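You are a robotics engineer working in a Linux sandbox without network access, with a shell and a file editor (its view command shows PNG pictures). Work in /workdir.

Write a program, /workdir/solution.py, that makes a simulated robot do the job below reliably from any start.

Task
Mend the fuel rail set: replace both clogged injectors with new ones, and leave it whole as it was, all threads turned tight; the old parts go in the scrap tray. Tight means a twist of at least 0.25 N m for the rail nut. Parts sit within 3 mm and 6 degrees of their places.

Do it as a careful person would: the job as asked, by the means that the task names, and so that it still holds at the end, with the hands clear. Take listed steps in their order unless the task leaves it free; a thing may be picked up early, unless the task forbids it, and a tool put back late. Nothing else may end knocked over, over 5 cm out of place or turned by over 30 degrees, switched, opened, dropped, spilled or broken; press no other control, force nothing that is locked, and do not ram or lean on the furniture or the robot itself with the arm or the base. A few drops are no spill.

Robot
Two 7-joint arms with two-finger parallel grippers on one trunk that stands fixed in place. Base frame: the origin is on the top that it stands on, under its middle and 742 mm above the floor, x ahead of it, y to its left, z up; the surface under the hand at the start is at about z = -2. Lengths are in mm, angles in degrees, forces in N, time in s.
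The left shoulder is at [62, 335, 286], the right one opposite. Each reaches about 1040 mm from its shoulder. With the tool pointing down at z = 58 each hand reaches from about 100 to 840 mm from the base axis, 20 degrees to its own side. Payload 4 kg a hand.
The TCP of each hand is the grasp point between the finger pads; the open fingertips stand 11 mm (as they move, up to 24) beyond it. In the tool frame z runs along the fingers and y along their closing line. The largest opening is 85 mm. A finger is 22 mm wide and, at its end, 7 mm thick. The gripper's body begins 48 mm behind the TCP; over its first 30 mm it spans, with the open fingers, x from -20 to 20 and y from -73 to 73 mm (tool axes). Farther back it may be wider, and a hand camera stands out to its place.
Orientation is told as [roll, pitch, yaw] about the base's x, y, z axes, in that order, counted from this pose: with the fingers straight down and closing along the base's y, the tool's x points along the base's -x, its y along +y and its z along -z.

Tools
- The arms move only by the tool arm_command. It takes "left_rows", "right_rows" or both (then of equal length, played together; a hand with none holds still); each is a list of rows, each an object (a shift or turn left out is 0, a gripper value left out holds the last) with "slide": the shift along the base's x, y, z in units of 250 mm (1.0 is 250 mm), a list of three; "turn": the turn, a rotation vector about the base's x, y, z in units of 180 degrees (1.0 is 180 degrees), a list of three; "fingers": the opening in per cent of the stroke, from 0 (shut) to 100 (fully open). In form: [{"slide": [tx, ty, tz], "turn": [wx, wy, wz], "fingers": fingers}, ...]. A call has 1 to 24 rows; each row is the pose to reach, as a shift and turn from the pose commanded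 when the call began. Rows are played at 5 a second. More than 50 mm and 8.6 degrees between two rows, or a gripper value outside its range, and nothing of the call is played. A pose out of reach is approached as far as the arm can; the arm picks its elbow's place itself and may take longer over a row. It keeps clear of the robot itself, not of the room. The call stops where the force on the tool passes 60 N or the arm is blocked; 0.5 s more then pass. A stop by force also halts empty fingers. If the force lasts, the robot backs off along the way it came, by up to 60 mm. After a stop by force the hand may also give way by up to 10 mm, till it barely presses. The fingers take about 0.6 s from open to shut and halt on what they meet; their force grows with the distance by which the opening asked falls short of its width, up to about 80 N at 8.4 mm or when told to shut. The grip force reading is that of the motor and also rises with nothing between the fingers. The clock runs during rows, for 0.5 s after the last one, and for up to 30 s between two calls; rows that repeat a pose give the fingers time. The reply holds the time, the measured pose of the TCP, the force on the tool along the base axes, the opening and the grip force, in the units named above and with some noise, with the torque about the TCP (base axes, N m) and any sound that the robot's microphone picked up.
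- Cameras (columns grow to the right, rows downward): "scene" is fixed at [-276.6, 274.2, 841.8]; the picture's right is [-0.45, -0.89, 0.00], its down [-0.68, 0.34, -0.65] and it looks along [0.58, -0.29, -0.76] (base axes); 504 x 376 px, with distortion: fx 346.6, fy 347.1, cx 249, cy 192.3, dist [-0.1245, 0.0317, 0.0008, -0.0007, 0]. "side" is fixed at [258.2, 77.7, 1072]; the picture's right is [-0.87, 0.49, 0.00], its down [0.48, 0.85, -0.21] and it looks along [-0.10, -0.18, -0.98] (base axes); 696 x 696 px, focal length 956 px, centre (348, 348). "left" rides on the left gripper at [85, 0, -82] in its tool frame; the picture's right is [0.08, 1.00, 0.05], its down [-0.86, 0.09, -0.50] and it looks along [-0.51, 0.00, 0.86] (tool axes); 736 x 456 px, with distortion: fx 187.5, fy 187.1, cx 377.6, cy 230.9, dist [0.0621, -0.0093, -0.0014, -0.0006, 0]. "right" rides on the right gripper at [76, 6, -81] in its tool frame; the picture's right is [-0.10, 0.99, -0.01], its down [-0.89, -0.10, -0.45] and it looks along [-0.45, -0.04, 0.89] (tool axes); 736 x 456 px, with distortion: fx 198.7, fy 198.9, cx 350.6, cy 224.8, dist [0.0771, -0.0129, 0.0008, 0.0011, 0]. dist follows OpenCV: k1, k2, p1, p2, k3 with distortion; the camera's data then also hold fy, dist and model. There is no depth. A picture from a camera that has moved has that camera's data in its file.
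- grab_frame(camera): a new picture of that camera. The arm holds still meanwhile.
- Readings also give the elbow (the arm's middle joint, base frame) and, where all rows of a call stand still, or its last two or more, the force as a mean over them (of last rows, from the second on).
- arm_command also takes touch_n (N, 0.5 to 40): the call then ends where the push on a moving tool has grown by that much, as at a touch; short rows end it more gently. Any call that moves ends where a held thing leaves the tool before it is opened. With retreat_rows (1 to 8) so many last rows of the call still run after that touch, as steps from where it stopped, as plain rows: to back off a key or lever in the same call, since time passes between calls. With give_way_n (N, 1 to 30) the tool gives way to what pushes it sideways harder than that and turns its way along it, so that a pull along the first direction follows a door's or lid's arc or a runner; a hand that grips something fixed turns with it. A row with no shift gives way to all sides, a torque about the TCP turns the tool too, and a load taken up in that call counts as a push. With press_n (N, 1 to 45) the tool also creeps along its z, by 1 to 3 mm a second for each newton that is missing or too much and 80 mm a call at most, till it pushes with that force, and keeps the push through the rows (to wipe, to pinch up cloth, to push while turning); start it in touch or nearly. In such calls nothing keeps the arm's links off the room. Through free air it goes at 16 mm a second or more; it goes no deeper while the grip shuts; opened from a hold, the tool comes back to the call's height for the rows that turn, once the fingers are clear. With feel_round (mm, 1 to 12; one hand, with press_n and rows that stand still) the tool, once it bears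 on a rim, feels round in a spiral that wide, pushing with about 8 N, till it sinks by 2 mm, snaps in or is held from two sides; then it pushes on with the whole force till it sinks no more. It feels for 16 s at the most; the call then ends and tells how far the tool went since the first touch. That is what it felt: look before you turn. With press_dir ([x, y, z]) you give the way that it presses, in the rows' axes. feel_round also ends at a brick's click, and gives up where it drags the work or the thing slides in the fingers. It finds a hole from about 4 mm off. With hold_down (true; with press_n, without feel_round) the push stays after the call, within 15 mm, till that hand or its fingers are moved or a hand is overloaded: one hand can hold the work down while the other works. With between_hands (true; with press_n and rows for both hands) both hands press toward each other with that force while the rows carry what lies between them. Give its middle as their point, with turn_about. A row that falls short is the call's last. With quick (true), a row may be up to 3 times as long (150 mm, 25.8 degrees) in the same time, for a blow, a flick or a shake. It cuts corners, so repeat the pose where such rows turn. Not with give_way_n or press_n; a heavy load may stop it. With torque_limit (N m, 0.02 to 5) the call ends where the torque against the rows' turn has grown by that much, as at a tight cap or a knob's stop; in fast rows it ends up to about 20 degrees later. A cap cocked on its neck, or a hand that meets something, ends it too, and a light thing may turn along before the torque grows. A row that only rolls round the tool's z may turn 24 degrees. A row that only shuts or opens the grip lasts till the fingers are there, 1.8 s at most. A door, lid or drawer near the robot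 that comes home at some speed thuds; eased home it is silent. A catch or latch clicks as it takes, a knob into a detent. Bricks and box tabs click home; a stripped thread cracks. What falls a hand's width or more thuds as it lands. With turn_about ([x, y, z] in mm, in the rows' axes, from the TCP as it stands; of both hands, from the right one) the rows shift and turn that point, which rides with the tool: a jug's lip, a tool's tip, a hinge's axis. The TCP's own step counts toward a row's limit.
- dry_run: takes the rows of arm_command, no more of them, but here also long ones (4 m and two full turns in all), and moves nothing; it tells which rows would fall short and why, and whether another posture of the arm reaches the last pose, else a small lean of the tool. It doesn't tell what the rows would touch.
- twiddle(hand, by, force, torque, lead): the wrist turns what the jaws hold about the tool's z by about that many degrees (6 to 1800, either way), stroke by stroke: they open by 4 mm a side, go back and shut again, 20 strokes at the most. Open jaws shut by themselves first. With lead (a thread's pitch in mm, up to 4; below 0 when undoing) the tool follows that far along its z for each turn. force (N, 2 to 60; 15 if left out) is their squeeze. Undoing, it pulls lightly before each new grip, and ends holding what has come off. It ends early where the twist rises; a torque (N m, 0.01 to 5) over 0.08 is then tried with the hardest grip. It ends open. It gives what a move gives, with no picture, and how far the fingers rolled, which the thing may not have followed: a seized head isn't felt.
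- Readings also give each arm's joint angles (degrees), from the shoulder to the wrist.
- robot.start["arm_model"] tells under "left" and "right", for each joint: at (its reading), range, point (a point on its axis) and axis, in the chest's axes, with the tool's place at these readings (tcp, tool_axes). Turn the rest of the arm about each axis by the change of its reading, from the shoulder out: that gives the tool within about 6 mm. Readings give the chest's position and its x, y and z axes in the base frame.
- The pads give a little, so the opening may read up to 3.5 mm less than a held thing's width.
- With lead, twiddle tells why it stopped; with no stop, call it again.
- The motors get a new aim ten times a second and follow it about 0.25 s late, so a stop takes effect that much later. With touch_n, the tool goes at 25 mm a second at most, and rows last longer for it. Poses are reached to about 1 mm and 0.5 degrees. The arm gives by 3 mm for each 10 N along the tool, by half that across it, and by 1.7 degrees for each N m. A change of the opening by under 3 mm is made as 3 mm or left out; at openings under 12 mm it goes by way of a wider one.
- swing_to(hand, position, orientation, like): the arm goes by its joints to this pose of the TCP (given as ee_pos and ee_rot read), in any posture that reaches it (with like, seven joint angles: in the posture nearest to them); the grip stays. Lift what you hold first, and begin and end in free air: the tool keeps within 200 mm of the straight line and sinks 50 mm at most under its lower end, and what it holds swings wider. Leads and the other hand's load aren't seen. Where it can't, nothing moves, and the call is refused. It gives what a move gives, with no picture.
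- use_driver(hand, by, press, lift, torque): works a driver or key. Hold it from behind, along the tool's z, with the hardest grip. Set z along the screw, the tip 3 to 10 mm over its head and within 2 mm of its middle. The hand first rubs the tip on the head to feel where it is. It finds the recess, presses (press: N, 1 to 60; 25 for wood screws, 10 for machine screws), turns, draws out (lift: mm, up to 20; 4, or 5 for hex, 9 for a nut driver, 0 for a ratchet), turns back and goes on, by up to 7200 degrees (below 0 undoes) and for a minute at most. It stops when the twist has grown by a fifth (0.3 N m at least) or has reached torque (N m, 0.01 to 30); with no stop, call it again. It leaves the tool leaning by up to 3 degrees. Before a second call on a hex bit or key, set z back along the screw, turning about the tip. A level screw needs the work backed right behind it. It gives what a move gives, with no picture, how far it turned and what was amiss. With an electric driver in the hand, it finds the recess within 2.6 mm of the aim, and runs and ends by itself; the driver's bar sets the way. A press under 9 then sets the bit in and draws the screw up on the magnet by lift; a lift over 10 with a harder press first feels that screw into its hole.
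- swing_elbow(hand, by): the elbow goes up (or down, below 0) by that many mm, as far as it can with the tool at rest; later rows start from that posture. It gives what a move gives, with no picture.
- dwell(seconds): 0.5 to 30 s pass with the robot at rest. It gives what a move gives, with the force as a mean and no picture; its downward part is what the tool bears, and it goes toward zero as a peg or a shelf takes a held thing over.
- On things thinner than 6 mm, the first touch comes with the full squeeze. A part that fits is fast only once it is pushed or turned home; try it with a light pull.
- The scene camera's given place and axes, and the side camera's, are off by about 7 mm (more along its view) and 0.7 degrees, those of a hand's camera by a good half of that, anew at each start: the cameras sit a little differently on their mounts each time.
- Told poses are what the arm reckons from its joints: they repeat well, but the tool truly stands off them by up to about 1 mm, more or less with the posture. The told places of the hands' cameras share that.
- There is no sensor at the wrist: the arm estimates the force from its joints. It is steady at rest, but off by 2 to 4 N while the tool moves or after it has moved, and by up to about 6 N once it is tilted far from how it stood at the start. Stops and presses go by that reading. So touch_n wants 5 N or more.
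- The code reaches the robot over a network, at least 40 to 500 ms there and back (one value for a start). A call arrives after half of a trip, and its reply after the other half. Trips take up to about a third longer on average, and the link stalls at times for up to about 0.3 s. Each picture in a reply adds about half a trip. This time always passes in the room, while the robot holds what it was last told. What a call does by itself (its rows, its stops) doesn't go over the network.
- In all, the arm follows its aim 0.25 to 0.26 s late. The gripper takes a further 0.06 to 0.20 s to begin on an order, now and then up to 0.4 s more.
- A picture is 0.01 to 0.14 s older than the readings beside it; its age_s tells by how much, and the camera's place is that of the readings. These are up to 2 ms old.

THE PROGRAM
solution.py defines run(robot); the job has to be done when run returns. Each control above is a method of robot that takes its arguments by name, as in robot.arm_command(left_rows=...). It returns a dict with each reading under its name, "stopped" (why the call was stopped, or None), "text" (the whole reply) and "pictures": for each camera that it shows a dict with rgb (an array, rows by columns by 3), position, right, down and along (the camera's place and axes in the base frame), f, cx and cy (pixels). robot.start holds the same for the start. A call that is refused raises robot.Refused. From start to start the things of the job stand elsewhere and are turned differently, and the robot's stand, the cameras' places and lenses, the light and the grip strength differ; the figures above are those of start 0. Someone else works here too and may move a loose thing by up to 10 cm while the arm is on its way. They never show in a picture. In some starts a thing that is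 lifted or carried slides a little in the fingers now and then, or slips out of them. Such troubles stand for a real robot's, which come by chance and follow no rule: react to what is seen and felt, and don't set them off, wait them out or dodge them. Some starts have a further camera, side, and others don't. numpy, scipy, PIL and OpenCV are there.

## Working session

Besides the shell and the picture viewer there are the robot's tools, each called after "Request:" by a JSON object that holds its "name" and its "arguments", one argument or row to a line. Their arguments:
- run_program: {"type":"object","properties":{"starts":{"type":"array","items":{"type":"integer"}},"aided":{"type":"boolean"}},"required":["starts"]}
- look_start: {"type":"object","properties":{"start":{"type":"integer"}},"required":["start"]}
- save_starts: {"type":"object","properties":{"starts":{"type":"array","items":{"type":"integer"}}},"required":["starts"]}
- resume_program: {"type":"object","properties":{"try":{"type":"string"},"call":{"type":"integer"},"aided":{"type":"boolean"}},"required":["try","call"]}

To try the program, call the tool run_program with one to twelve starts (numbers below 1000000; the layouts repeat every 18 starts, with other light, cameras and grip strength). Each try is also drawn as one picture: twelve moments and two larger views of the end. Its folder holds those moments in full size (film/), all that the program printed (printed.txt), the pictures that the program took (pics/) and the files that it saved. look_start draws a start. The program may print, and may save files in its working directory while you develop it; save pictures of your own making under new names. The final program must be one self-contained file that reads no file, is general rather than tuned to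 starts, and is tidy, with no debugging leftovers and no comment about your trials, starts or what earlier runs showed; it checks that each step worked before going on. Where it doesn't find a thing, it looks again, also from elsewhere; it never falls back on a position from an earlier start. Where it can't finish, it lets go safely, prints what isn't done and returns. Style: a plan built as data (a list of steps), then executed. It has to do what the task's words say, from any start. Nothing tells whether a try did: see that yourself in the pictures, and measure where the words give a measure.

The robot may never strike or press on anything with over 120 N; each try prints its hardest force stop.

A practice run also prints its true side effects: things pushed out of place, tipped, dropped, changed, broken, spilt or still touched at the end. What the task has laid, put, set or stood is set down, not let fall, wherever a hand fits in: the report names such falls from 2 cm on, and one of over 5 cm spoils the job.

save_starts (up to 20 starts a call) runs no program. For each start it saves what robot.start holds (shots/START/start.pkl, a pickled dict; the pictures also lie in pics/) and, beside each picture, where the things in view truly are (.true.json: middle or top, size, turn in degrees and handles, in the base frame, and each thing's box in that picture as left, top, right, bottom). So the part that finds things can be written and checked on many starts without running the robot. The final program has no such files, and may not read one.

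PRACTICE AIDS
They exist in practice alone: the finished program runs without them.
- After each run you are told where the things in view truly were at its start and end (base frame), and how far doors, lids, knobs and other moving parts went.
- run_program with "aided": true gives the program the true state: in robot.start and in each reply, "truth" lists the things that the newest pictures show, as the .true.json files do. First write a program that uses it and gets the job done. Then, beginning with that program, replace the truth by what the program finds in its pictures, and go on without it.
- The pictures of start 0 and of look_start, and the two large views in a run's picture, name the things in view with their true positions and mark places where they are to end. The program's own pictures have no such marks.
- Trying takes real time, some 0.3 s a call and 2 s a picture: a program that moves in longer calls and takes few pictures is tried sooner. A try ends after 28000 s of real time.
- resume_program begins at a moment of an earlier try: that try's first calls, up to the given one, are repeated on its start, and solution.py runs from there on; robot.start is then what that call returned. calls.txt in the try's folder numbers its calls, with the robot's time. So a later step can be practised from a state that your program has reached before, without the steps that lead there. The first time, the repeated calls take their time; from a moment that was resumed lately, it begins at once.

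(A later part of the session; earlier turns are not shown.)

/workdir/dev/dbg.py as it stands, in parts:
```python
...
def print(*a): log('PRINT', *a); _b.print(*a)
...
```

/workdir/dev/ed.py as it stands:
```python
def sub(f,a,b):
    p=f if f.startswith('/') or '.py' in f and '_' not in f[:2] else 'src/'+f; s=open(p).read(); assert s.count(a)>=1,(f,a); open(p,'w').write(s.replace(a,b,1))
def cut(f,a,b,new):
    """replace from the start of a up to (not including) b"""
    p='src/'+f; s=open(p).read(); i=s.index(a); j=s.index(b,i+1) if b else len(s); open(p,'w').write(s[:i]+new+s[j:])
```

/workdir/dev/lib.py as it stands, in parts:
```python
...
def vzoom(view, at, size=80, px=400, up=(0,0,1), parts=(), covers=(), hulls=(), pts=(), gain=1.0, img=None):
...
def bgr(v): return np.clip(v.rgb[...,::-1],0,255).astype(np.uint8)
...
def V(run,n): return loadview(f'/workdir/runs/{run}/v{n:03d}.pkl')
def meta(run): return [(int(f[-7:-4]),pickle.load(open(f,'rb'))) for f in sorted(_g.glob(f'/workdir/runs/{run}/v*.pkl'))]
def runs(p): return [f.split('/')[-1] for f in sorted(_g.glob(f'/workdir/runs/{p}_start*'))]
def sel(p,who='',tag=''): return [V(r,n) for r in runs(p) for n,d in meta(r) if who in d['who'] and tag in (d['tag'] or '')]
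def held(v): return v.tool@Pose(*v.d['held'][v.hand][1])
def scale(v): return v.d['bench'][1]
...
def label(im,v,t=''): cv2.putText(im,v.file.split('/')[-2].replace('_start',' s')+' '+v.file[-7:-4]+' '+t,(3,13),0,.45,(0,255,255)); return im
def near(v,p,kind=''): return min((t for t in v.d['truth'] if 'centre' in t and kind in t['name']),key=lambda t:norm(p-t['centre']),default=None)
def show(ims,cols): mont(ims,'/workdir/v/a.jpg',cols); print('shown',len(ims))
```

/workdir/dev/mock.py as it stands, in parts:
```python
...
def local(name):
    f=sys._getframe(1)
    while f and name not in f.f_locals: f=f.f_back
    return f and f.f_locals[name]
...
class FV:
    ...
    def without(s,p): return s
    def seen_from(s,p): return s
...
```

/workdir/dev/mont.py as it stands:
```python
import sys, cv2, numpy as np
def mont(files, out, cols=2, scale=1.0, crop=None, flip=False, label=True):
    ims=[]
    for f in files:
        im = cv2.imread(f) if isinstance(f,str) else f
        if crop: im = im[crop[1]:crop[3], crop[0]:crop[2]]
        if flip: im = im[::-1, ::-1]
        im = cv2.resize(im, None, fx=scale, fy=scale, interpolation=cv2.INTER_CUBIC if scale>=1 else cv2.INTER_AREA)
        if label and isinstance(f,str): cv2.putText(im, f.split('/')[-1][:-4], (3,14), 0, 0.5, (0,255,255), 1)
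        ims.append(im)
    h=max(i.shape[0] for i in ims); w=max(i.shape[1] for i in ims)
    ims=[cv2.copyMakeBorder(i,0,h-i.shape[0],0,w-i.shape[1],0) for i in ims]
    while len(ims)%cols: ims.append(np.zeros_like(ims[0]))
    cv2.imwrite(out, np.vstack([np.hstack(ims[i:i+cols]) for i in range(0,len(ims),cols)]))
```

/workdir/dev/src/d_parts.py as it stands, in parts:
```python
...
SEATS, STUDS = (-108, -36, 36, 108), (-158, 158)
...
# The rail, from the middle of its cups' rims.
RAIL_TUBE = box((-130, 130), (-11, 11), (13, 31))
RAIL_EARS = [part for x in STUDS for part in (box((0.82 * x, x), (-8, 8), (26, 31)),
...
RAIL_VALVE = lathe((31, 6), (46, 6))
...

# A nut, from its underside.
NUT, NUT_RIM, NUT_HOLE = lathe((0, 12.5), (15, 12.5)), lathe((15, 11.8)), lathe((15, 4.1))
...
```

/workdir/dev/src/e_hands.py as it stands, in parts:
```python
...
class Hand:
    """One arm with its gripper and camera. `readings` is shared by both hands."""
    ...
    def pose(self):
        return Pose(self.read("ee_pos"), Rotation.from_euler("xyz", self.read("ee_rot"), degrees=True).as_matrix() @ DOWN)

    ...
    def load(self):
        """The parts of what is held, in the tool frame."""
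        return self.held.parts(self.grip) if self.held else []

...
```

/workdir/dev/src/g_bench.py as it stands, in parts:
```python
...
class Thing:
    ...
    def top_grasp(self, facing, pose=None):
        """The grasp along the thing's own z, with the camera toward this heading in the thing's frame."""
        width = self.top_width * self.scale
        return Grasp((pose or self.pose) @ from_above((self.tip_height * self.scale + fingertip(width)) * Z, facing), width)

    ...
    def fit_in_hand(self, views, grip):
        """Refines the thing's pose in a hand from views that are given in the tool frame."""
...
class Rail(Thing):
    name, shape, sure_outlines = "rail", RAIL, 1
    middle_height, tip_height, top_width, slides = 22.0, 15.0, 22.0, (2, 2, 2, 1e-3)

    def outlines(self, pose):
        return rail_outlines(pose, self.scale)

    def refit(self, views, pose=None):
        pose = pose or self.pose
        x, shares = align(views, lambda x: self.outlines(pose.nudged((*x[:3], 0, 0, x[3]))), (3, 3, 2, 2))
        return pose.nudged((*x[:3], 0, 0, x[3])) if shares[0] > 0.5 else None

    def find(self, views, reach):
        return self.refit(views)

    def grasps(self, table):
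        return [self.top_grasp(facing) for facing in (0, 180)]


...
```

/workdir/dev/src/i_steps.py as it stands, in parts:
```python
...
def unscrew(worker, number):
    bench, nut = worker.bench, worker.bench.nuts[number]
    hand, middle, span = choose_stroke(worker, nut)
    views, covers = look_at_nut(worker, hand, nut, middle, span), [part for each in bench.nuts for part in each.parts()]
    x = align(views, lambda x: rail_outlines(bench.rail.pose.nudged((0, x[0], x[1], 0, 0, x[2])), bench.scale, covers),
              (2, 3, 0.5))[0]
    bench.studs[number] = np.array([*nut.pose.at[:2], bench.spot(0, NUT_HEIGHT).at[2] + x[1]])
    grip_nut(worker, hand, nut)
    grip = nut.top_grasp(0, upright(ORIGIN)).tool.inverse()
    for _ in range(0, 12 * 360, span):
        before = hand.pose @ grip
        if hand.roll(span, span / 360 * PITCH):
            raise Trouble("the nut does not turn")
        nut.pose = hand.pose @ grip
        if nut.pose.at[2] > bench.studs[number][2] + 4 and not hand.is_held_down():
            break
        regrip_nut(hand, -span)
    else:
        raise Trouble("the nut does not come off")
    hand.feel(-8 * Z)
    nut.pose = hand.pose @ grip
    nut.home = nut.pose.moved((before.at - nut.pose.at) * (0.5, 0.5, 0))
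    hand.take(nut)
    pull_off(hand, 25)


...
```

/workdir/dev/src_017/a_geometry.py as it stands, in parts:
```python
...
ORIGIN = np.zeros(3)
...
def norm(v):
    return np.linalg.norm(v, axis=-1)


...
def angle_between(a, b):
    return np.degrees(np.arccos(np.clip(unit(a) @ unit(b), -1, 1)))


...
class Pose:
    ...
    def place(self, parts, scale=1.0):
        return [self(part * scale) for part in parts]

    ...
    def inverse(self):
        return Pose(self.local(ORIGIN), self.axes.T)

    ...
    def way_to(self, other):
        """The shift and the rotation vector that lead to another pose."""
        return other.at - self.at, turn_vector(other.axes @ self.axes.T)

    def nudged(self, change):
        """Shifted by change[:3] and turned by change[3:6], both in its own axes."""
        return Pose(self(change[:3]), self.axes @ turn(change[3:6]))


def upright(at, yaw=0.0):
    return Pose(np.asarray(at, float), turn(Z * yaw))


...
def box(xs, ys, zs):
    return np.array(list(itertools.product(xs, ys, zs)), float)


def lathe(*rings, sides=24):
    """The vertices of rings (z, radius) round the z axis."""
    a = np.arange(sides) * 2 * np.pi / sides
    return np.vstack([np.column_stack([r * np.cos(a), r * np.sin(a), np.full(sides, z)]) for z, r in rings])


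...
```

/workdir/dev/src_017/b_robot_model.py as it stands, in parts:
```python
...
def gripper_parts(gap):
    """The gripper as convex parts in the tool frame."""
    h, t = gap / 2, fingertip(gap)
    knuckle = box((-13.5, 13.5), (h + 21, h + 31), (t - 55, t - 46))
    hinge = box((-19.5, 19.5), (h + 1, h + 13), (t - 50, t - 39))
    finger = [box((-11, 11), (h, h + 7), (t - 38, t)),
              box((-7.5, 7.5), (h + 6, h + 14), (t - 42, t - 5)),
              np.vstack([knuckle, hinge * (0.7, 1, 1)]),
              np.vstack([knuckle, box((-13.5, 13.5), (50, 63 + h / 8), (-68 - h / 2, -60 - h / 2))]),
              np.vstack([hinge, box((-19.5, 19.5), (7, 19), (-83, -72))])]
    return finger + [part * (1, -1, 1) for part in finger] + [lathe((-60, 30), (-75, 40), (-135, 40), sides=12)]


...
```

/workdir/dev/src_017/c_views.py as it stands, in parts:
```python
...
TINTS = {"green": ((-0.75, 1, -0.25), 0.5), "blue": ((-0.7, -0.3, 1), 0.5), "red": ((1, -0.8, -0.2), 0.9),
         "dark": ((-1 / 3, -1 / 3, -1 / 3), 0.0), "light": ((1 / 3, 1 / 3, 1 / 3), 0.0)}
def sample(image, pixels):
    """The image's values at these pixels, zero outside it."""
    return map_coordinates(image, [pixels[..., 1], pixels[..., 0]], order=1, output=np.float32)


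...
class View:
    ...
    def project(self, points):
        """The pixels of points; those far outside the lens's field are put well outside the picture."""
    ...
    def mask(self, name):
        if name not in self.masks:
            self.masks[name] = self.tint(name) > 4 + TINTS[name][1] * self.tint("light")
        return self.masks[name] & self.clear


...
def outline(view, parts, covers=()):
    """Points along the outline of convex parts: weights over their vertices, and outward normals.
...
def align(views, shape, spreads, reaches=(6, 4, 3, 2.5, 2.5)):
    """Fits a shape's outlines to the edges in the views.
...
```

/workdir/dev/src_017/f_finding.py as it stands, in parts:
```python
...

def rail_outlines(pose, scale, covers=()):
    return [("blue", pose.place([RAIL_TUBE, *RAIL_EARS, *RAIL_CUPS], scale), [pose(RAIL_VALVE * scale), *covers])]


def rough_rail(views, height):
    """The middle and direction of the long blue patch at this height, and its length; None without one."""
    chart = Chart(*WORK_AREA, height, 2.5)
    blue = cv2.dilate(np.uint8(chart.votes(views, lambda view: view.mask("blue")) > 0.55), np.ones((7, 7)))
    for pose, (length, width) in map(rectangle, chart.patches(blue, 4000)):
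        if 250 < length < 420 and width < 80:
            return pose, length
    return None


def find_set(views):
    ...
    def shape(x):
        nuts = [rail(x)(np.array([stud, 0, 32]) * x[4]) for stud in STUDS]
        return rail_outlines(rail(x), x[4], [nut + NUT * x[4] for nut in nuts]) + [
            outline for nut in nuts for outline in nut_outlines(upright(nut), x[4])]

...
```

View /workdir/v/a.jpg

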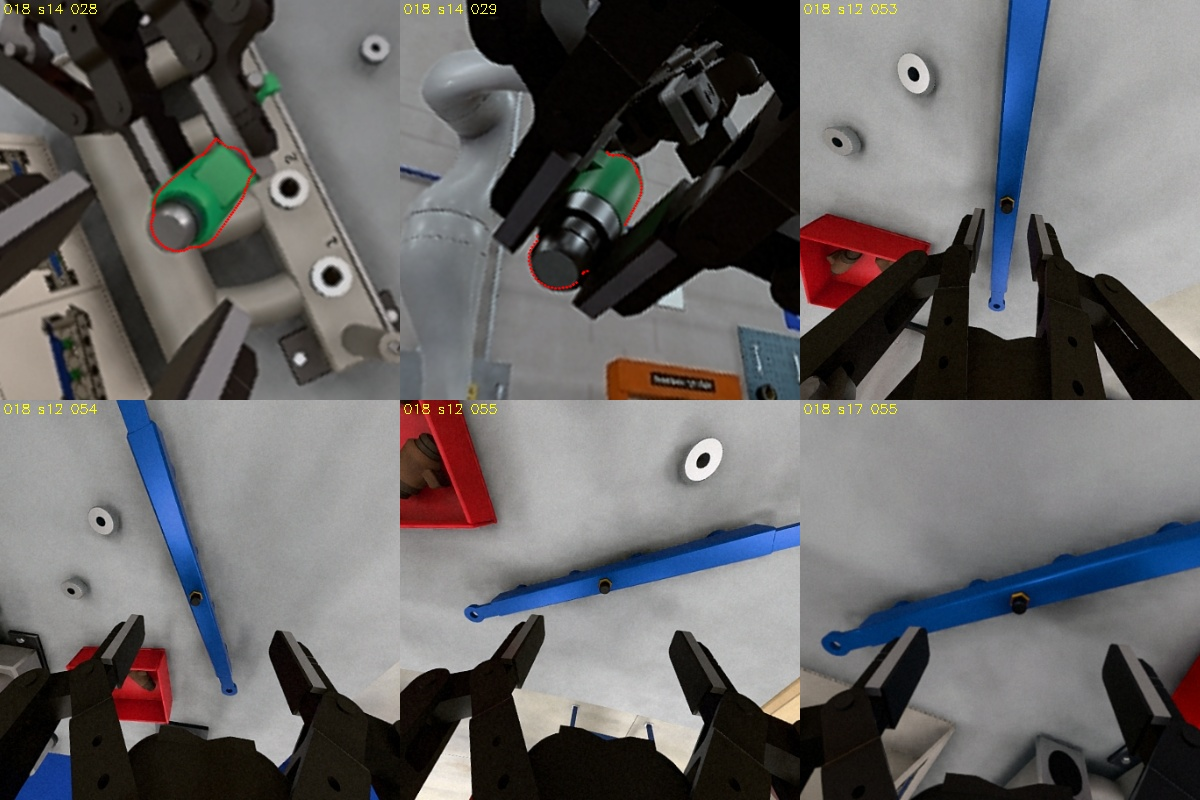

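```bash
cd /workdir/dev; cat > t1.py <<'E'
from lib import *
ims=[]
for v in sel('018','check_grip','rail'):
    if v.file.split('/')[-2][9:] in ('12','17','9'):
        P=held(v); s=scale(v)
        im=bgr(v).copy(); 
        T=v.tool; R=Rail(P,s); g=R.fit_in_hand([v.seen_from(T)],R.top_grasp(0,upright(ORIGIN)).tool.inverse()); P=T@g
        t,parts,cov=rail_outlines(P,s)[0]; w,n=outline(v,parts,cov)
        for p in v.project(w@np.vstack(parts))[::2]: cv2.circle(im,tuple((p*16).astype(int)),8,(0,0,255),-1,cv2.LINE_AA,4)
        ims.append(label(im[:,170:570].copy(),v))
show(ims,3)
E
python3 t1.py
```

```text
shown 12
```

View /workdir/v/a.jpg

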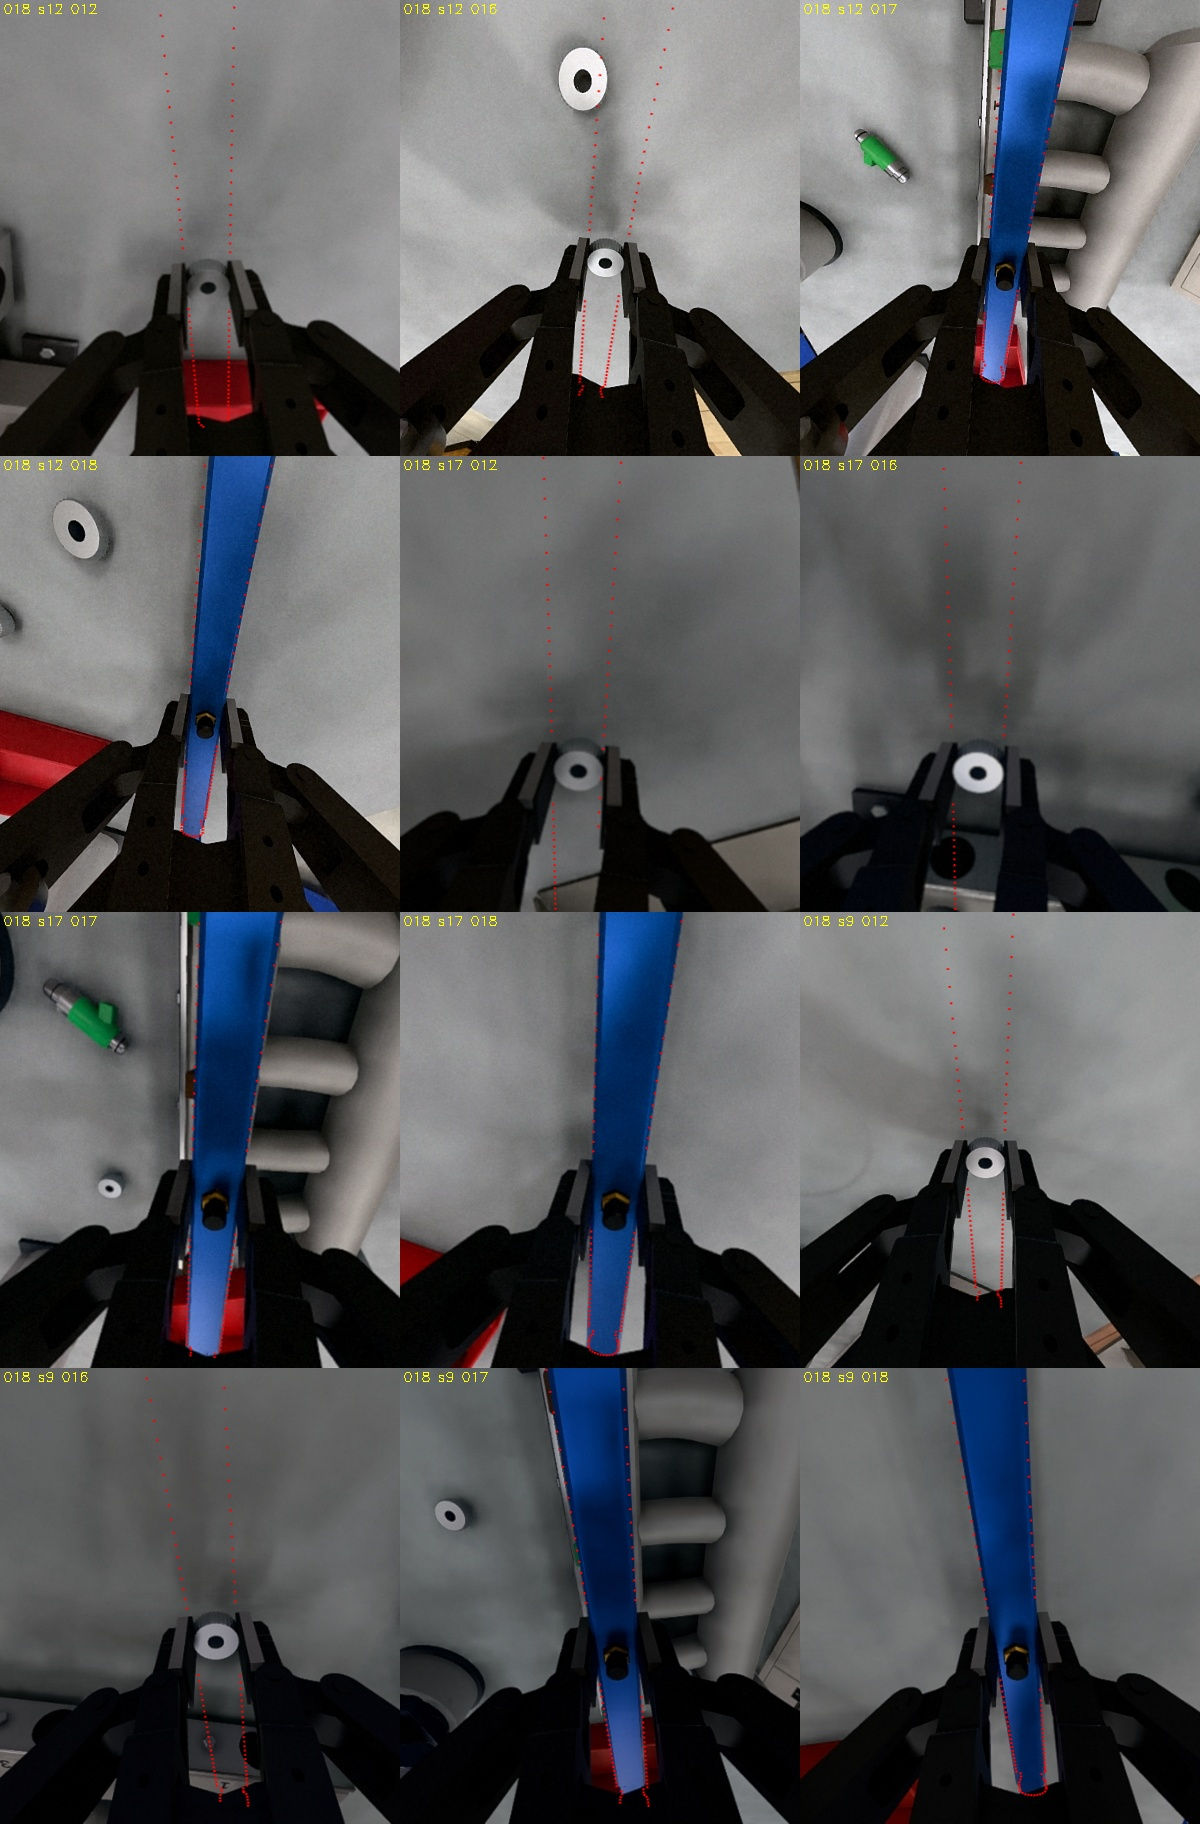

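```bash
cd /workdir/dev; cat > t1.py <<'E'
from lib import *
ims=[]
for r,ns in (('018_start17',(55,56)),('018_start12',(51,52)),('018_start1',(53,54))):
    vs=[V(r,n) for n in ns]; s=scale(vs[0]); t=near(vs[0],ORIGIN,'fuel rail')
    P=upright(np.array(t['centre'])-23*s*Z,t['yaw'])
    x,sh=align(vs,lambda x: rail_outlines(P.nudged((*x[:3],0,0,x[3])),s),(3,3,2,2)); print(x,sh); P=P.nudged((*x[:3],0,0,x[3]))
    for v in vs:
        ims.append(label(vzoom(v,P(30*s*Z),60,400,hulls=[P(RAIL_VALVE*s)],pts=P(box(np.arange(-25,26,5),(-11,11),(13,31))*s),gain=1.6),v))
show(ims,3)
E
python3 t1.py
```

```text
[-1.09  1.18 -1.16  0.36] [0.54]
[ 0.47 -0.1  -0.23 -0.42] [0.74]
[-0.27 -0.79 -0.94 -0.34] [0.81]
shown 6
```

View /workdir/v/a.jpg

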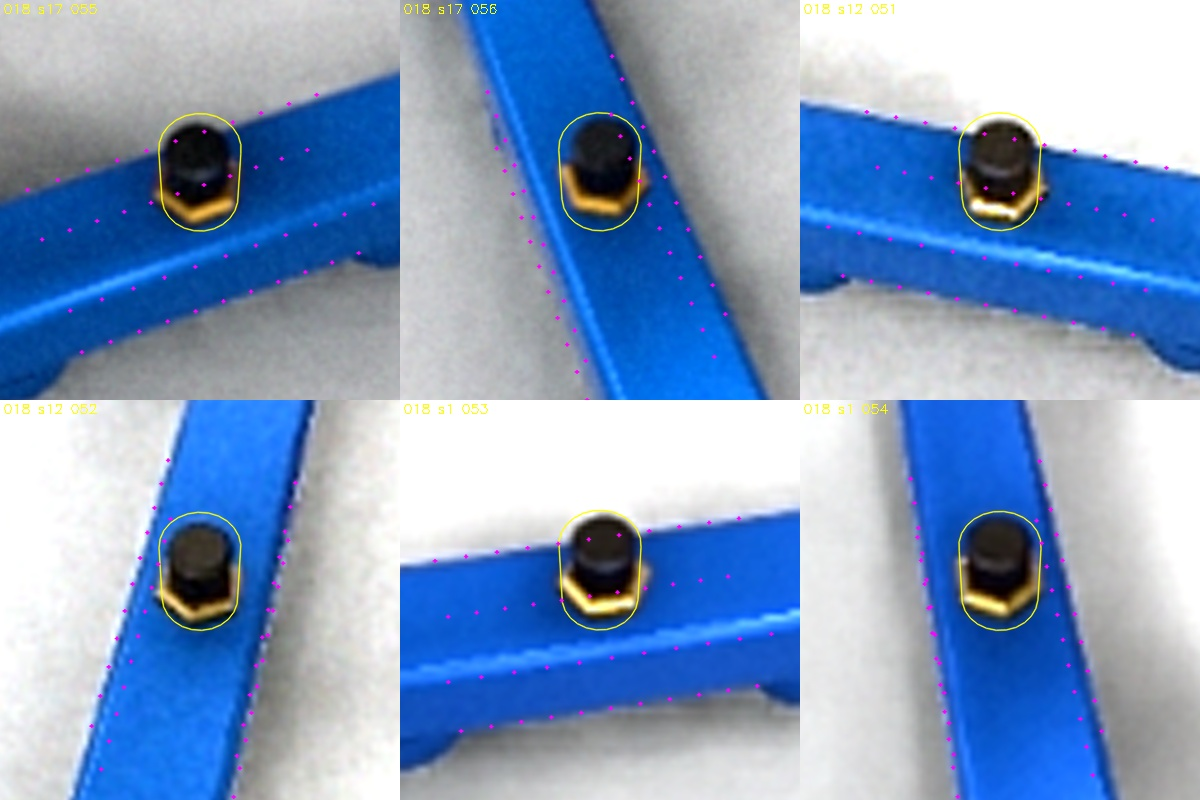

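```bash
cd /workdir/dev; cat > t1.py <<'E'
from lib import *
TINTS['not blue']=((0.7,0.3,-1),0)
def model(g):
    c,cb,rc,rh,hh,top,tl,ew,er,cr=g
    tube=np.vstack([box((-tl,tl),(-11,11),(13+cb,31-c)),box((-tl,tl),(-11+c,11-c),(31,)),box((-tl,tl),(-11+cb,11-cb),(13,))])
    ears=[part for x in STUDS for part in (box((0.82 * x, x), (-ew, ew), (26, 31)), lathe((26, er), (31, er)) + (x, 0, 0))]
    cups=[lathe((0, cr), (13, cr)) + (x, 0, 0) for x in SEATS]
    return [tube,*ears,*cups],[lathe((31,rh),(hh,rh),sides=6),lathe((hh,rc),(top,rc))]
g0=np.array([1.5,1.5,4.8,6.9,35,45.5,130,8,11,10]); out=[]
for r in runs('018')+runs('017'):
    vs=[V(r,n) for n,d in meta(r) if d['tag']=='put the rail back' and 'close_views' in d['who']][:2]
    if len(vs)<2: continue
    vs=[v.without([v.tool(box((-22,22),(-40,40),(-46,-80)))]) for v in vs]
    s=scale(vs[0]); t=near(vs[0],ORIGIN,'fuel rail')
    P=upright(np.array(t['centre'])-23*s*Z,t['yaw'])
    def shape(x):
        Q=P.nudged((*x[:3],0,0,x[3])); b,v=model(g0+x[4:]); b=Q.place(b,s); v=Q.place(v,s)
        return [('blue',b,v),('any',v,[])]
    x,sh=align(vs,shape,(3,3,2,2)+(1,)*10); print(r,x[:4],g0+x[4:],sh); out.append(g0+x[4:])
print(np.median(out,0))
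E
python3 t1.py
```

```text
018_start1 [-1.44 -0.49  1.07 -0.23] [  2.41  -1.16   5.02   6.18  35.2   45.37 128.8    7.68  10.8   10.77] [0.93 0.57]
018_start12 [ 0.05 -0.04  1.15 -0.4 ] [  2.6   -1.21   4.64   6.46  35.37  44.85 129.25   7.67  10.95  10.61] [0.87 0.95]
018_start16 [ 1.66 -0.1   0.35 -0.08] [  2.21  -0.08   4.82   5.88  35.08  44.6  129.02   7.7   10.89  10.7 ] [0.97 0.58]
018_start17 [-0.95  0.75 -1.08  0.48] [  2.59  -0.83   4.82   6.02  35.4   44.96 129.51   7.69  11.03  11.34] [0.74 0.61]
018_start8 [ 1.38  0.3  -0.13 -0.23] [  2.75  -1.03   4.43   6.38  35.51  44.84 128.87   7.59  10.6   10.62] [0.85 0.92]
017_start0 [ 0.63  0.15  2.66 -0.23] [  3.91  -0.42   3.88   6.75  35.02  44.66 128.17   7.48  10.25  10.73] [0.85 0.95]
017_start2 [ 0.61 -0.03  0.78 -0.38] [  3.18  -0.12   4.26   6.61  35.19  44.76 129.62   7.15  10.8   11.22] [0.86 0.92]
[  2.6   -0.83   4.64   6.38  35.2   44.84 129.02   7.67  10.8   10.73]
```

```bash
cd /workdir/dev; for r in 017_start2 018_start10; do n=$(grep -m1 "slipped" ../runs/$r/log.txt | awk '{print substr($2,2)}'); awk -v a=$((n-5)) -v b=$n '{n=substr($2,2)+0} n>=a && n<=b' ../runs/$r/log.txt | sed 's/  */ /g; s/ q \[[^]]*\]//' | cut -c1-220; done; grep -c "slipped" ../runs/01[78]*/log.txt | tr '\n' ' '; python3 - <<'E'
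import pickle,glob
for r in ('017_start2','018_start10'):
    d=pickle.load(open(sorted(glob.glob(f'/workdir/runs/{r}/v*.pkl'))[-1],'rb'))
    print(r,[(t['name'],t.get('centre'),t.get('tilt')) for t in d['truth'] if 'nut' in t['name'] or 'manif' in t['name']])
E
cat ../shots/0/pics/*scene*.true.json | python3 -c "
import json,sys
for t in json.load(sys.stdin): print(t)" | cut -c1-220
```

```text
 153.4 #75 view 12 left look<check_grip<take_off_nut
 153.4 #75 SEE nut fit_in_hand [310.7 233. 132.8] yaw 108.7 tilt 0.5 | err [-0.3 0. 0.8] yaw 137.0 tilt 0 grip [ 0.2 0. 26.9] chg [0.2 0. 0. ] [-0. 0. -0.] cpu 0.0
 155.4 #76 L follow<move<take_off_nut [311.5 232.8 178. ] [ -0.1 -0.5 -71.3] g 23.1 F [ 1 0 -2]
 155.4 #77 view 13 left look<check_grip<take_off_nut
 155.4 #77 SEE nut fit_in_hand [311.4 233.1 158.1] yaw 108.7 tilt 0.5 | err [0.4 0.1 1.1] yaw 137.0 tilt 0 grip [ 0.5 0. 26.9] chg [0.3 0. 0. ] [-0. 0. -0.] cpu 0.0
 156.7 #78 L follow<move<travel [311.6 233.7 192.8] [ -0.1 -0.5 -71.3] g 23.1 F [ 2 1 -1]
 161.9 #80 L follow<travel<travel [415.1 10.9 214.5] [ 0.2 0.4 141.6] g 0.0 F [ 0 -1 -1] heard: thud stopped in row 23 (left hand): the held thing left the tool; the commanded pose is now the measured one
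 161.9 #80 PRINT Trouble in the step 'take off the first rail nut': the nut slipped out of the left hand.
 313.6 #158 R shift<pull_off<unscrew [ 245.7 -237.5 179.5] [ -0.2 0. -23.6] g 23.2 F [-1 1 -1]
 314.8 #159 R follow<move<travel [ 245.2 -237.6 194.5] [ -0.2 0. -23.6] g 23.2 F [ 0 0 -2]
 317.8 #160 R raise_elbow<travel<travel [ 245.4 -237.3 194.6] [ -0.3 0. -23.6] g 23.2 F [-1 -2 -2] right hand out of reach, approached as far as the arm can: row 1
 317.8 #160 PRINT Trouble in the step 'take off the second rail nut': the right arm cannot reach its place.
 319.3 #161 R shift<recover<run [ 245.7 -237. 220.1] [ -0.2 0. -23.6] g 23.2 F [ 0 -1 -2]
 319.3 #161 STEP take off the second rail nut
 322.7 #163 R follow<travel<travel [143.9 100.5 99.1] [ -0.3 0. -23.6] g 0.0 F [-2 -1 0] heard: thud stopped in row 13 (right hand): the held thing left the tool; the commanded pose is now the measured one
 322.7 #163 PRINT Trouble in the step 'take off the second rail nut': the nut slipped out of the right hand.
../runs/017_start0/log.txt:0 ../runs/017_start11/log.txt:0 ../runs/017_start13/log.txt:0 ../runs/017_start2/log.txt:1 ../runs/017_start3/log.txt:0 ../runs/017_start7/log.txt:0 ../runs/018_start1/log.txt:0 ../runs/018_start10/log.txt:1 ../runs/018_start12/log.txt:1 ../runs/018_start14/log.txt:0 ../runs/018_start15/log.txt:0 ../runs/018_start16/log.txt:0 ../runs/018_start17/log.txt:0 ../runs/018_start4/log.txt:0 ../runs/018_start5/log.txt:0 ../runs/018_start6/log.txt:0 ../runs/018_start8/log.txt:0 ../runs/018_start9/log.txt:0 017_start2 [('rail nut', [402.0, -4.0, 3.0], 0), ('rail nut', [147.0, 151.0, 3.0], 0)]
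018_start10 [('rail nut', [470.0, 275.0, 7.0], 0), ('rail nut', [245.0, -238.0, 129.0], 0)]
time_s
things
```

```bash
cd /workdir/dev; cp -r src src_018; python3 - <<'E'
from ed import *
cut('d_parts.py','RAIL_TUBE =','# A nut,','''RAIL_TUBE = np.vstack([box((-129, 129), (-11, 11), (13, 29)), box((-129, 129), (-9, 9), (31,))])
RAIL_EARS = [part for x in STUDS for part in (box((0.81 * x, x), (-7.8, 7.8), (26, 31)),
                                              lathe((26, 11), (31, 11)) + (x, 0, 0))]
RAIL_CUPS = [lathe((0, 10.3), (13, 10.3)) + (x, 0, 0) for x in SEATS]
RAIL_VALVE = [lathe((31, 6.5), (35.5, 6.5), sides=6), lathe((35.5, 4.7), (45.5, 4.7))]
RAIL = [RAIL_TUBE, *RAIL_EARS, *RAIL_CUPS, *RAIL_VALVE]

''')
sub('b_robot_model.py','lathe((-60, 30), (-75, 40), (-135, 40), sides=12)','lathe((-56, 30), (-73, 40), (-135, 40), sides=12)')
cut('f_finding.py','def rail_outlines','def rough_rail','''def rail_outlines(pose, scale, covers=()):
    valve = pose.place(RAIL_VALVE, scale)
    return [("blue", pose.place([RAIL_TUBE, *RAIL_EARS, *RAIL_CUPS], scale), [*valve, *covers]), ("any", valve, [])]


''')
sub('f_finding.py','for nut in nuts]) + [','for nut in nuts])[:1] + [')
sub('g_bench.py','"rail", RAIL, 1','"rail", RAIL, 2')
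sub('i_steps.py','bench.scale, covers),','bench.scale, covers)[:1],')
E
cat > t1.py <<'E'
from lib import *
for v in sel('018','check_grip','the rail'):
    P=held(v); s=scale(v)
    T=v.tool; R=Rail(P,s); g0=R.top_grasp(0,upright(ORIGIN)).tool.inverse(); g=R.fit_in_hand([v.seen_from(T)],g0); P=T@g
    t=near(v,P.at,'fuel rail'); print(v.file[14:],(P(23*s*Z)-t['centre']).round(1),'tilt %.1f'%angle_between(P.axes[:,2],Z),t['tilt'],'span',np.diff(t['foot_top_z'])-t['size'][2],*[x.round(1) for x in g0.way_to(g)])
E
python3 t1.py
```

```text
018_start1/v017.pkl [-0.1 -0.1 -0.9] tilt 0.5 0 span [0.] [-0.7  0.  -0.8] [-0.   0.4 -0. ]
018_start1/v018.pkl [-2.4 -0.3 -2.1] tilt 1.2 1 span [3.] [-2.   0.   1.1] [-0.   1.7 -0. ]
018_start12/v017.pkl [-0.9  0.2 -0.3] tilt 1.9 0 span [1.] [0.9 0.  0.1] [0.  1.7 0. ]
018_start12/v018.pkl [-1.2 -0.2 -0.9] tilt 0.5 3 span [16.] [0.6 0.  6.7] [0.  2.9 0. ]
018_start14/v017.pkl [-2.7  2.3 -2.4] tilt 2.8 0 span [0.] [-1.7  0.   1.3] [-0.   2.8 -0. ]
018_start14/v018.pkl [-0.9  3.1 -2. ] tilt 0.8 3 span [20.] [-1.6  0.   1. ] [-0.   2.6 -0. ]
018_start15/v017.pkl [-0.6 -0.8 -1.9] tilt 2.4 0 span [0.] [0.5 0.  1.1] [-0.   2.1 -0. ]
018_start15/v018.pkl [-0.5 -0.7 -1.6] tilt 0.7 2 span [10.] [0.7 0.  0.8] [-0.  2. -0.]
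018_start16/v017.pkl [-0.6 -1.  -0.1] tilt 0.1 0 span [0.] [ 0.5  0.  -0.1] [-0. -0.  0.]
018_start16/v018.pkl [-5.5  0.4 -1.2] tilt 0.9 1 span [3.] [-4.   0.   3.3] [0.  0.5 0. ]
018_start16/v052.pkl [-0.7 -4.2  0.7] tilt 1.6 1 span [5.] [-2.4  0.   1.1] [-0.  -1.7  0. ]
018_start17/v017.pkl [-0.5  0.3 -0.6] tilt 0.6 0 span [0.] [ 0.8  0.  -0.1] [0.  0.7 0. ]
018_start17/v018.pkl [-0.9 -1.8 -2.5] tilt 2.7 0 span [0.] [-0.4  0.   2.4] [-0.   2.8 -0. ]
018_start5/v017.pkl [-0.1  0.8  0.7] tilt 0.5 0 span [0.] [ 0.8  0.  -0.7] [0.  0.4 0. ]
018_start5/v018.pkl [-3.1 -1.   0.4] tilt 0.3 0 span [1.] [-2.9  0.   4.6] [-0.   0.3 -0. ]
018_start8/v017.pkl [-1.  -2.2 -2.9] tilt 0.4 0 span [0.] [-2.   0.   0.7] [ 0.  -0.1 -0. ]
018_start8/v018.pkl [-1.5 -3.2 -3.6] tilt 1.0 0 span [1.] [-2.1  0.   1.7] [0.  1.5 0. ]
018_start8/v058.pkl [-0.1 -1.8 -2.8] tilt 1.4 1 span [4.] [-0.4  0.   3.1] [-0.  -1.4  0. ]
018_start9/v017.pkl [ 0.3  0.1 -0. ] tilt 1.5 0 span [0.] [-1.  0. -2.] [-0.  -1.4  0. ]
018_start9/v018.pkl [-1.5 -0.3 -1.7] tilt 3.1 2 span [9.] [-1.6  0.   0.2] [0.  1.5 0. ]
```

```bash
cd /workdir/dev; cat > t1.py <<'E'
from lib import *
ims=[]
for v in sel('018','check_grip','off the rail'):
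    P=held(v); s=scale(v)
    T=v.tool; R=Rail(P,s); g0=R.top_grasp(0,upright(ORIGIN)).tool.inverse(); P=T@g0
    ims.append(label(vzoom(v,P(33*s*Z),60,200,up=T.axes[:,0],parts=P.place(RAIL_VALVE,s),gain=1.8),v))
show(ims,6)
E
python3 t1.py
```

```text
shown 18
```

View /workdir/v/a.jpg

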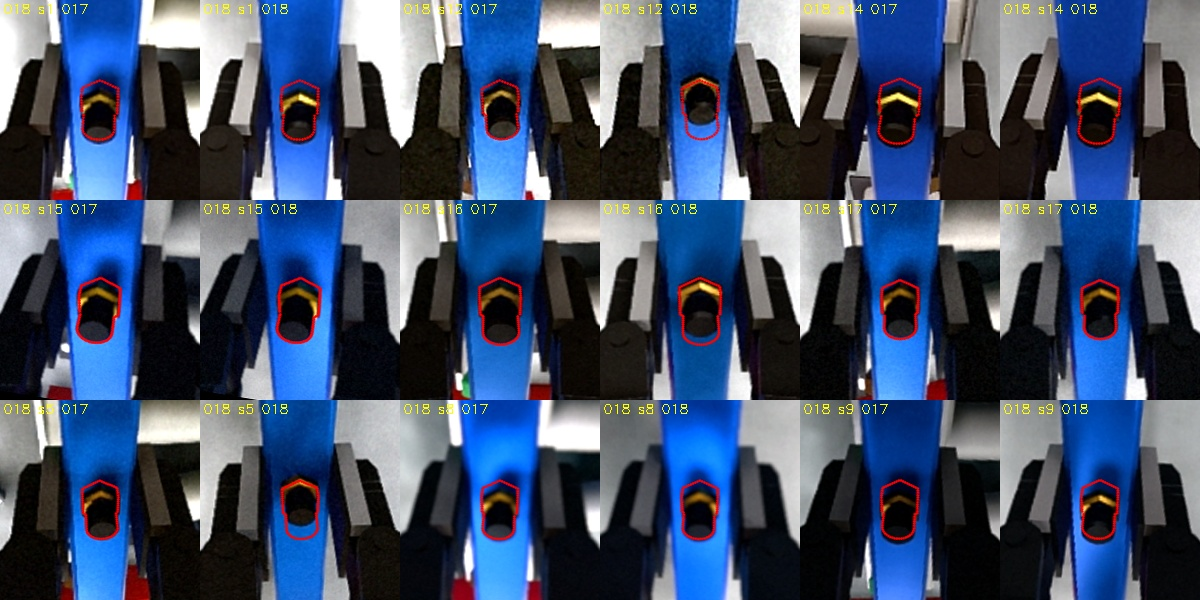

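```bash
cd /workdir/dev; cat > t1.py <<'E'
from lib import *
for r in runs('017')+runs('018'):
    out=[]
    for n,d in meta(r):
        if d['hand'] in d['held'] and d['truth']:
            name,g=d['held'][d['hand']]; name=name.split()[-1]
            h=Hand.__new__(Hand); h.name=d['hand']; h.readings=d['readings']; T=h.pose; s=d['bench'][1]
            ts=[t for t in d['truth'] if t['name'].endswith(name) and 'centre' in t]
            t=min(ts,key=lambda t:norm(T.at-t['centre'])); c=T.local(t['centre'])
            th={'nut':Nut,'rail':Rail,'injector':Injector}[name](upright(ORIGIN),s)
            e=th.top_grasp(0).tool.local(np.array({'nut': (0, 0, 7.5), 'rail': (0, 0, 23), 'injector': (0, 0, 32)}[name])*s)
            if 'between' in d['who'] or norm(c)>90: continue
            out.append('%s%d:%.0f%s'%(name[0],n,c[2]-e[2],'/t%d'%round(t['tilt']-angle_between(T.axes[:,2],-Z)) if name[0]=='i' else '/x%.0f'%c[0]))
    print(r[2:3]+r[9:],*out)
E
python3 t1.py
```

```text
70 n12:0/x0 n13:0/x-0 n17:2/x1 n18:2/x1 r19:-1/x0 r20:-1/x1 i22:-3/t1 i25:-1/t-1 i34:0/t1 i35:0/t0 i36:-0/t-1 i45:-2/t0 i46:-2/t-2 i47:-3/t-2 r52:-1/x-1 n56:-2/x0 n61:-1/x2
711 n12:-0/x-0 n13:1/x0 n17:0/x-0 n18:-0/x0 r19:-1/x-0 r20:-1/x-1 i22:-0/t0 i25:-2/t0 i26:-2/t1 i35:-1/t0 i36:-1/t0 i37:-2/t0
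713 n12:0/x1 n13:0/x1 n17:-0/x0 n18:-0/x-0 r19:-1/x-0 r20:-1/x0 i22:-2/t0 i25:-1/t0 i30:0/t1 i31:1/t-1 i32:1/t-1 i33:1/t1 i34:1/t-2 i35:1/t-2 i36:1/t1 i37:1/t-2 i38:1/t-2
72 n12:1/x0 n13:1/x1 n17:1/x-1 n18:1/x-1 r19:-1/x0 r20:-1/x0 i22:-1/t0 i25:-2/t0 i34:-0/t1 i35:-1/t-2 i36:-1/t-2 i45:-1/t1 i46:-1/t0 i47:-1/t0 i48:-0/t0 i49:-2/t-6 i50:-2/t-6 r55:-2/x-0
73 n12:-1/x-0 n13:-1/x0 n17:0/x0 n18:-0/x1 r19:-1/x-0 r20:-1/x-0 i22:-1/t1 i25:-1/t1
77 n12:0/x-1 n13:1/x-1 n17:1/x1 n18:-1/x1 r19:-1/x-1 r20:2/x-1 i22:-3/t-1 i25:-1/t1 i26:-1/t1 i27:-2/t4 i45:-0/t-1
81 n12:0/x-0 n16:1/x0 r17:-2/x-1 r18:-1/x-0 i20:-2/t1 i23:-2/t1 i30:-29/t90 i38:-1/t0 i47:-1/t0 i49:-1/t0 i51:-2/t1
810 n12:1/x-1
812 n12:1/x-0 n16:1/x-1 r17:-1/x0 r18:5/x1 i20:-0/t2 i23:-1/t0 i32:-1/t0 i34:-1/t0 i36:-1/t0 i45:-1/t0 i47:-1/t0 i49:-0/t1
814 n12:-1/x-0 n16:1/x-0 r17:-1/x1 r18:-1/x0 i20:-2/t-1 i23:-2/t-2
815 n12:-0/x0 n16:-0/x0 r17:-1/x0 r18:-1/x1 i20:3/t0
816 n12:1/x2 n16:-0/x1 r17:-0/x1 r18:2/x1 i20:0/t-1 i23:-2/t0 i32:-0/t1 i34:-1/t3 i45:-1/t0 i47:0/t3 r52:1/x2 n56:1/x0 n69:0/x0
817 n12:2/x1 n16:1/x-0 r17:-0/x0 r18:-0/x1 i20:-1/t0 i23:-1/t0 i32:-2/t0 i34:0/t1 i36:-0/t1 i38:-0/t1 i47:-1/t1 i49:0/t0 i51:-1/t0 i53:0/t0
84 n12:0/x-0
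85 n12:1/x-0 n16:1/x-0 r17:-0/x-0 r18:5/x0
86 n12:0/x1
88 n12:-0/x1 n16:-1/x0 r17:-2/x0 r18:-2/x1 i20:-3/t0 i23:-1/t0 i32:-1/t2 i34:-1/t1 i36:-3/t1 i41:-30/t90 i49:-2/t0 i51:-2/t1 i53:-2/t1 r58:0/x2 n62:-3/x-1
89 n12:0/x0 n16:-0/x-0 r17:-2/x-1 r18:-2/x-0
```

```bash
cd /workdir/dev; cat > t1.py <<'E'
from lib import *
ims=[]
for r in runs('018')+runs('017'):
    M=[(n,d) for n,d in meta(r) if 'scrap the first' in (d['tag'] or '')]
    if len(M)<3: continue
    for n in (M[0][0],M[-1][0]):
        v=V(r,n); s=scale(v)
        t=min((t for t in v.d['truth'] if 'clog' in t['name'] or 'inj' in t['name']),key=lambda t:norm(v.tool.at-t['centre']))
        c=np.array(t['centre'])
        im=vzoom(v,c,100,150,gain=1.3); ims.append(label(im,v))
        if n==M[0][0]:
            p=v.project(c+box((-3,0,3),(-3,0,3),(0,5,10))); col=np.median([sample(v.rgb[...,k],p) for k in range(3)],axis=1)
            print(r,t['name'],col.round(),(col/col.mean()).round(2),end=' ')
        else:
            m=v.mask('red')>0; col=np.median(v.rgb[m],axis=0); print('tray',col.round(),(col/col.mean()).round(2))
show(ims,8)
E
python3 t1.py
```

```text
018_start1 clogged injector [56. 29.  2.] [1.94 1.01 0.05] tray [134.   8.   1.] [2.81 0.17 0.02]
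018_start12 clogged injector [47. 28. 15.] [1.57 0.93 0.51] tray [114.   9.  13.] [2.51 0.2  0.29]
018_start14 clogged injector [58. 38. 14.] [1.57 1.05 0.38] tray [91. 12.  1.] [2.62 0.35 0.03]
018_start15 clogged injector [51. 25. 12.] [1.75 0.85 0.4 ] tray [116.  11.  29.] [2.22 0.22 0.56]
018_start16 clogged injector [41. 24.  6.] [1.74 1.01 0.25] tray [96.  8.  0.] [2.77 0.23 0.  ]
018_start17 clogged injector [47. 29.  9.] [1.66 1.02 0.31] tray [95.  1.  0.] [2.97 0.03 0.  ]
018_start5 clogged injector [38. 18.  1.] [1.97 0.97 0.07] tray [72.  9.  1.] [2.64 0.33 0.04]
018_start8 clogged injector [54. 33. 13.] [1.62 1.   0.38] tray [130.   9.  11.] [2.6  0.18 0.21]
018_start9 clogged injector [14.  7.  2.] [1.88 0.89 0.22] tray [48.  3.  0.] [2.83 0.17 0.  ]
017_start0 clogged injector [73. 48. 31.] [1.44 0.95 0.6 ] tray [148.  12.  10.] [2.61 0.21 0.18]
017_start11 clogged injector [44. 28.  7.] [1.68 1.05 0.28] tray [88.  5.  0.] [2.84 0.16 0.  ]
017_start13 clogged injector [65. 41. 11.] [1.66 1.05 0.29] tray [124.  10.   1.] [2.76 0.21 0.02]
017_start2 clogged injector [64. 34. 10.] [1.78 0.95 0.27] tray [84. 13.  0.] [2.6 0.4 0. ]
017_start3 clogged injector [47. 28.  9.] [1.68 1.   0.32] tray [149.   7.   5.] [2.78 0.13 0.1 ]
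017_start7 clogged injector [33. 19.  5.] [1.74 1.02 0.24] tray [101.  12.   5.] [2.56 0.31 0.12]
shown 30
```

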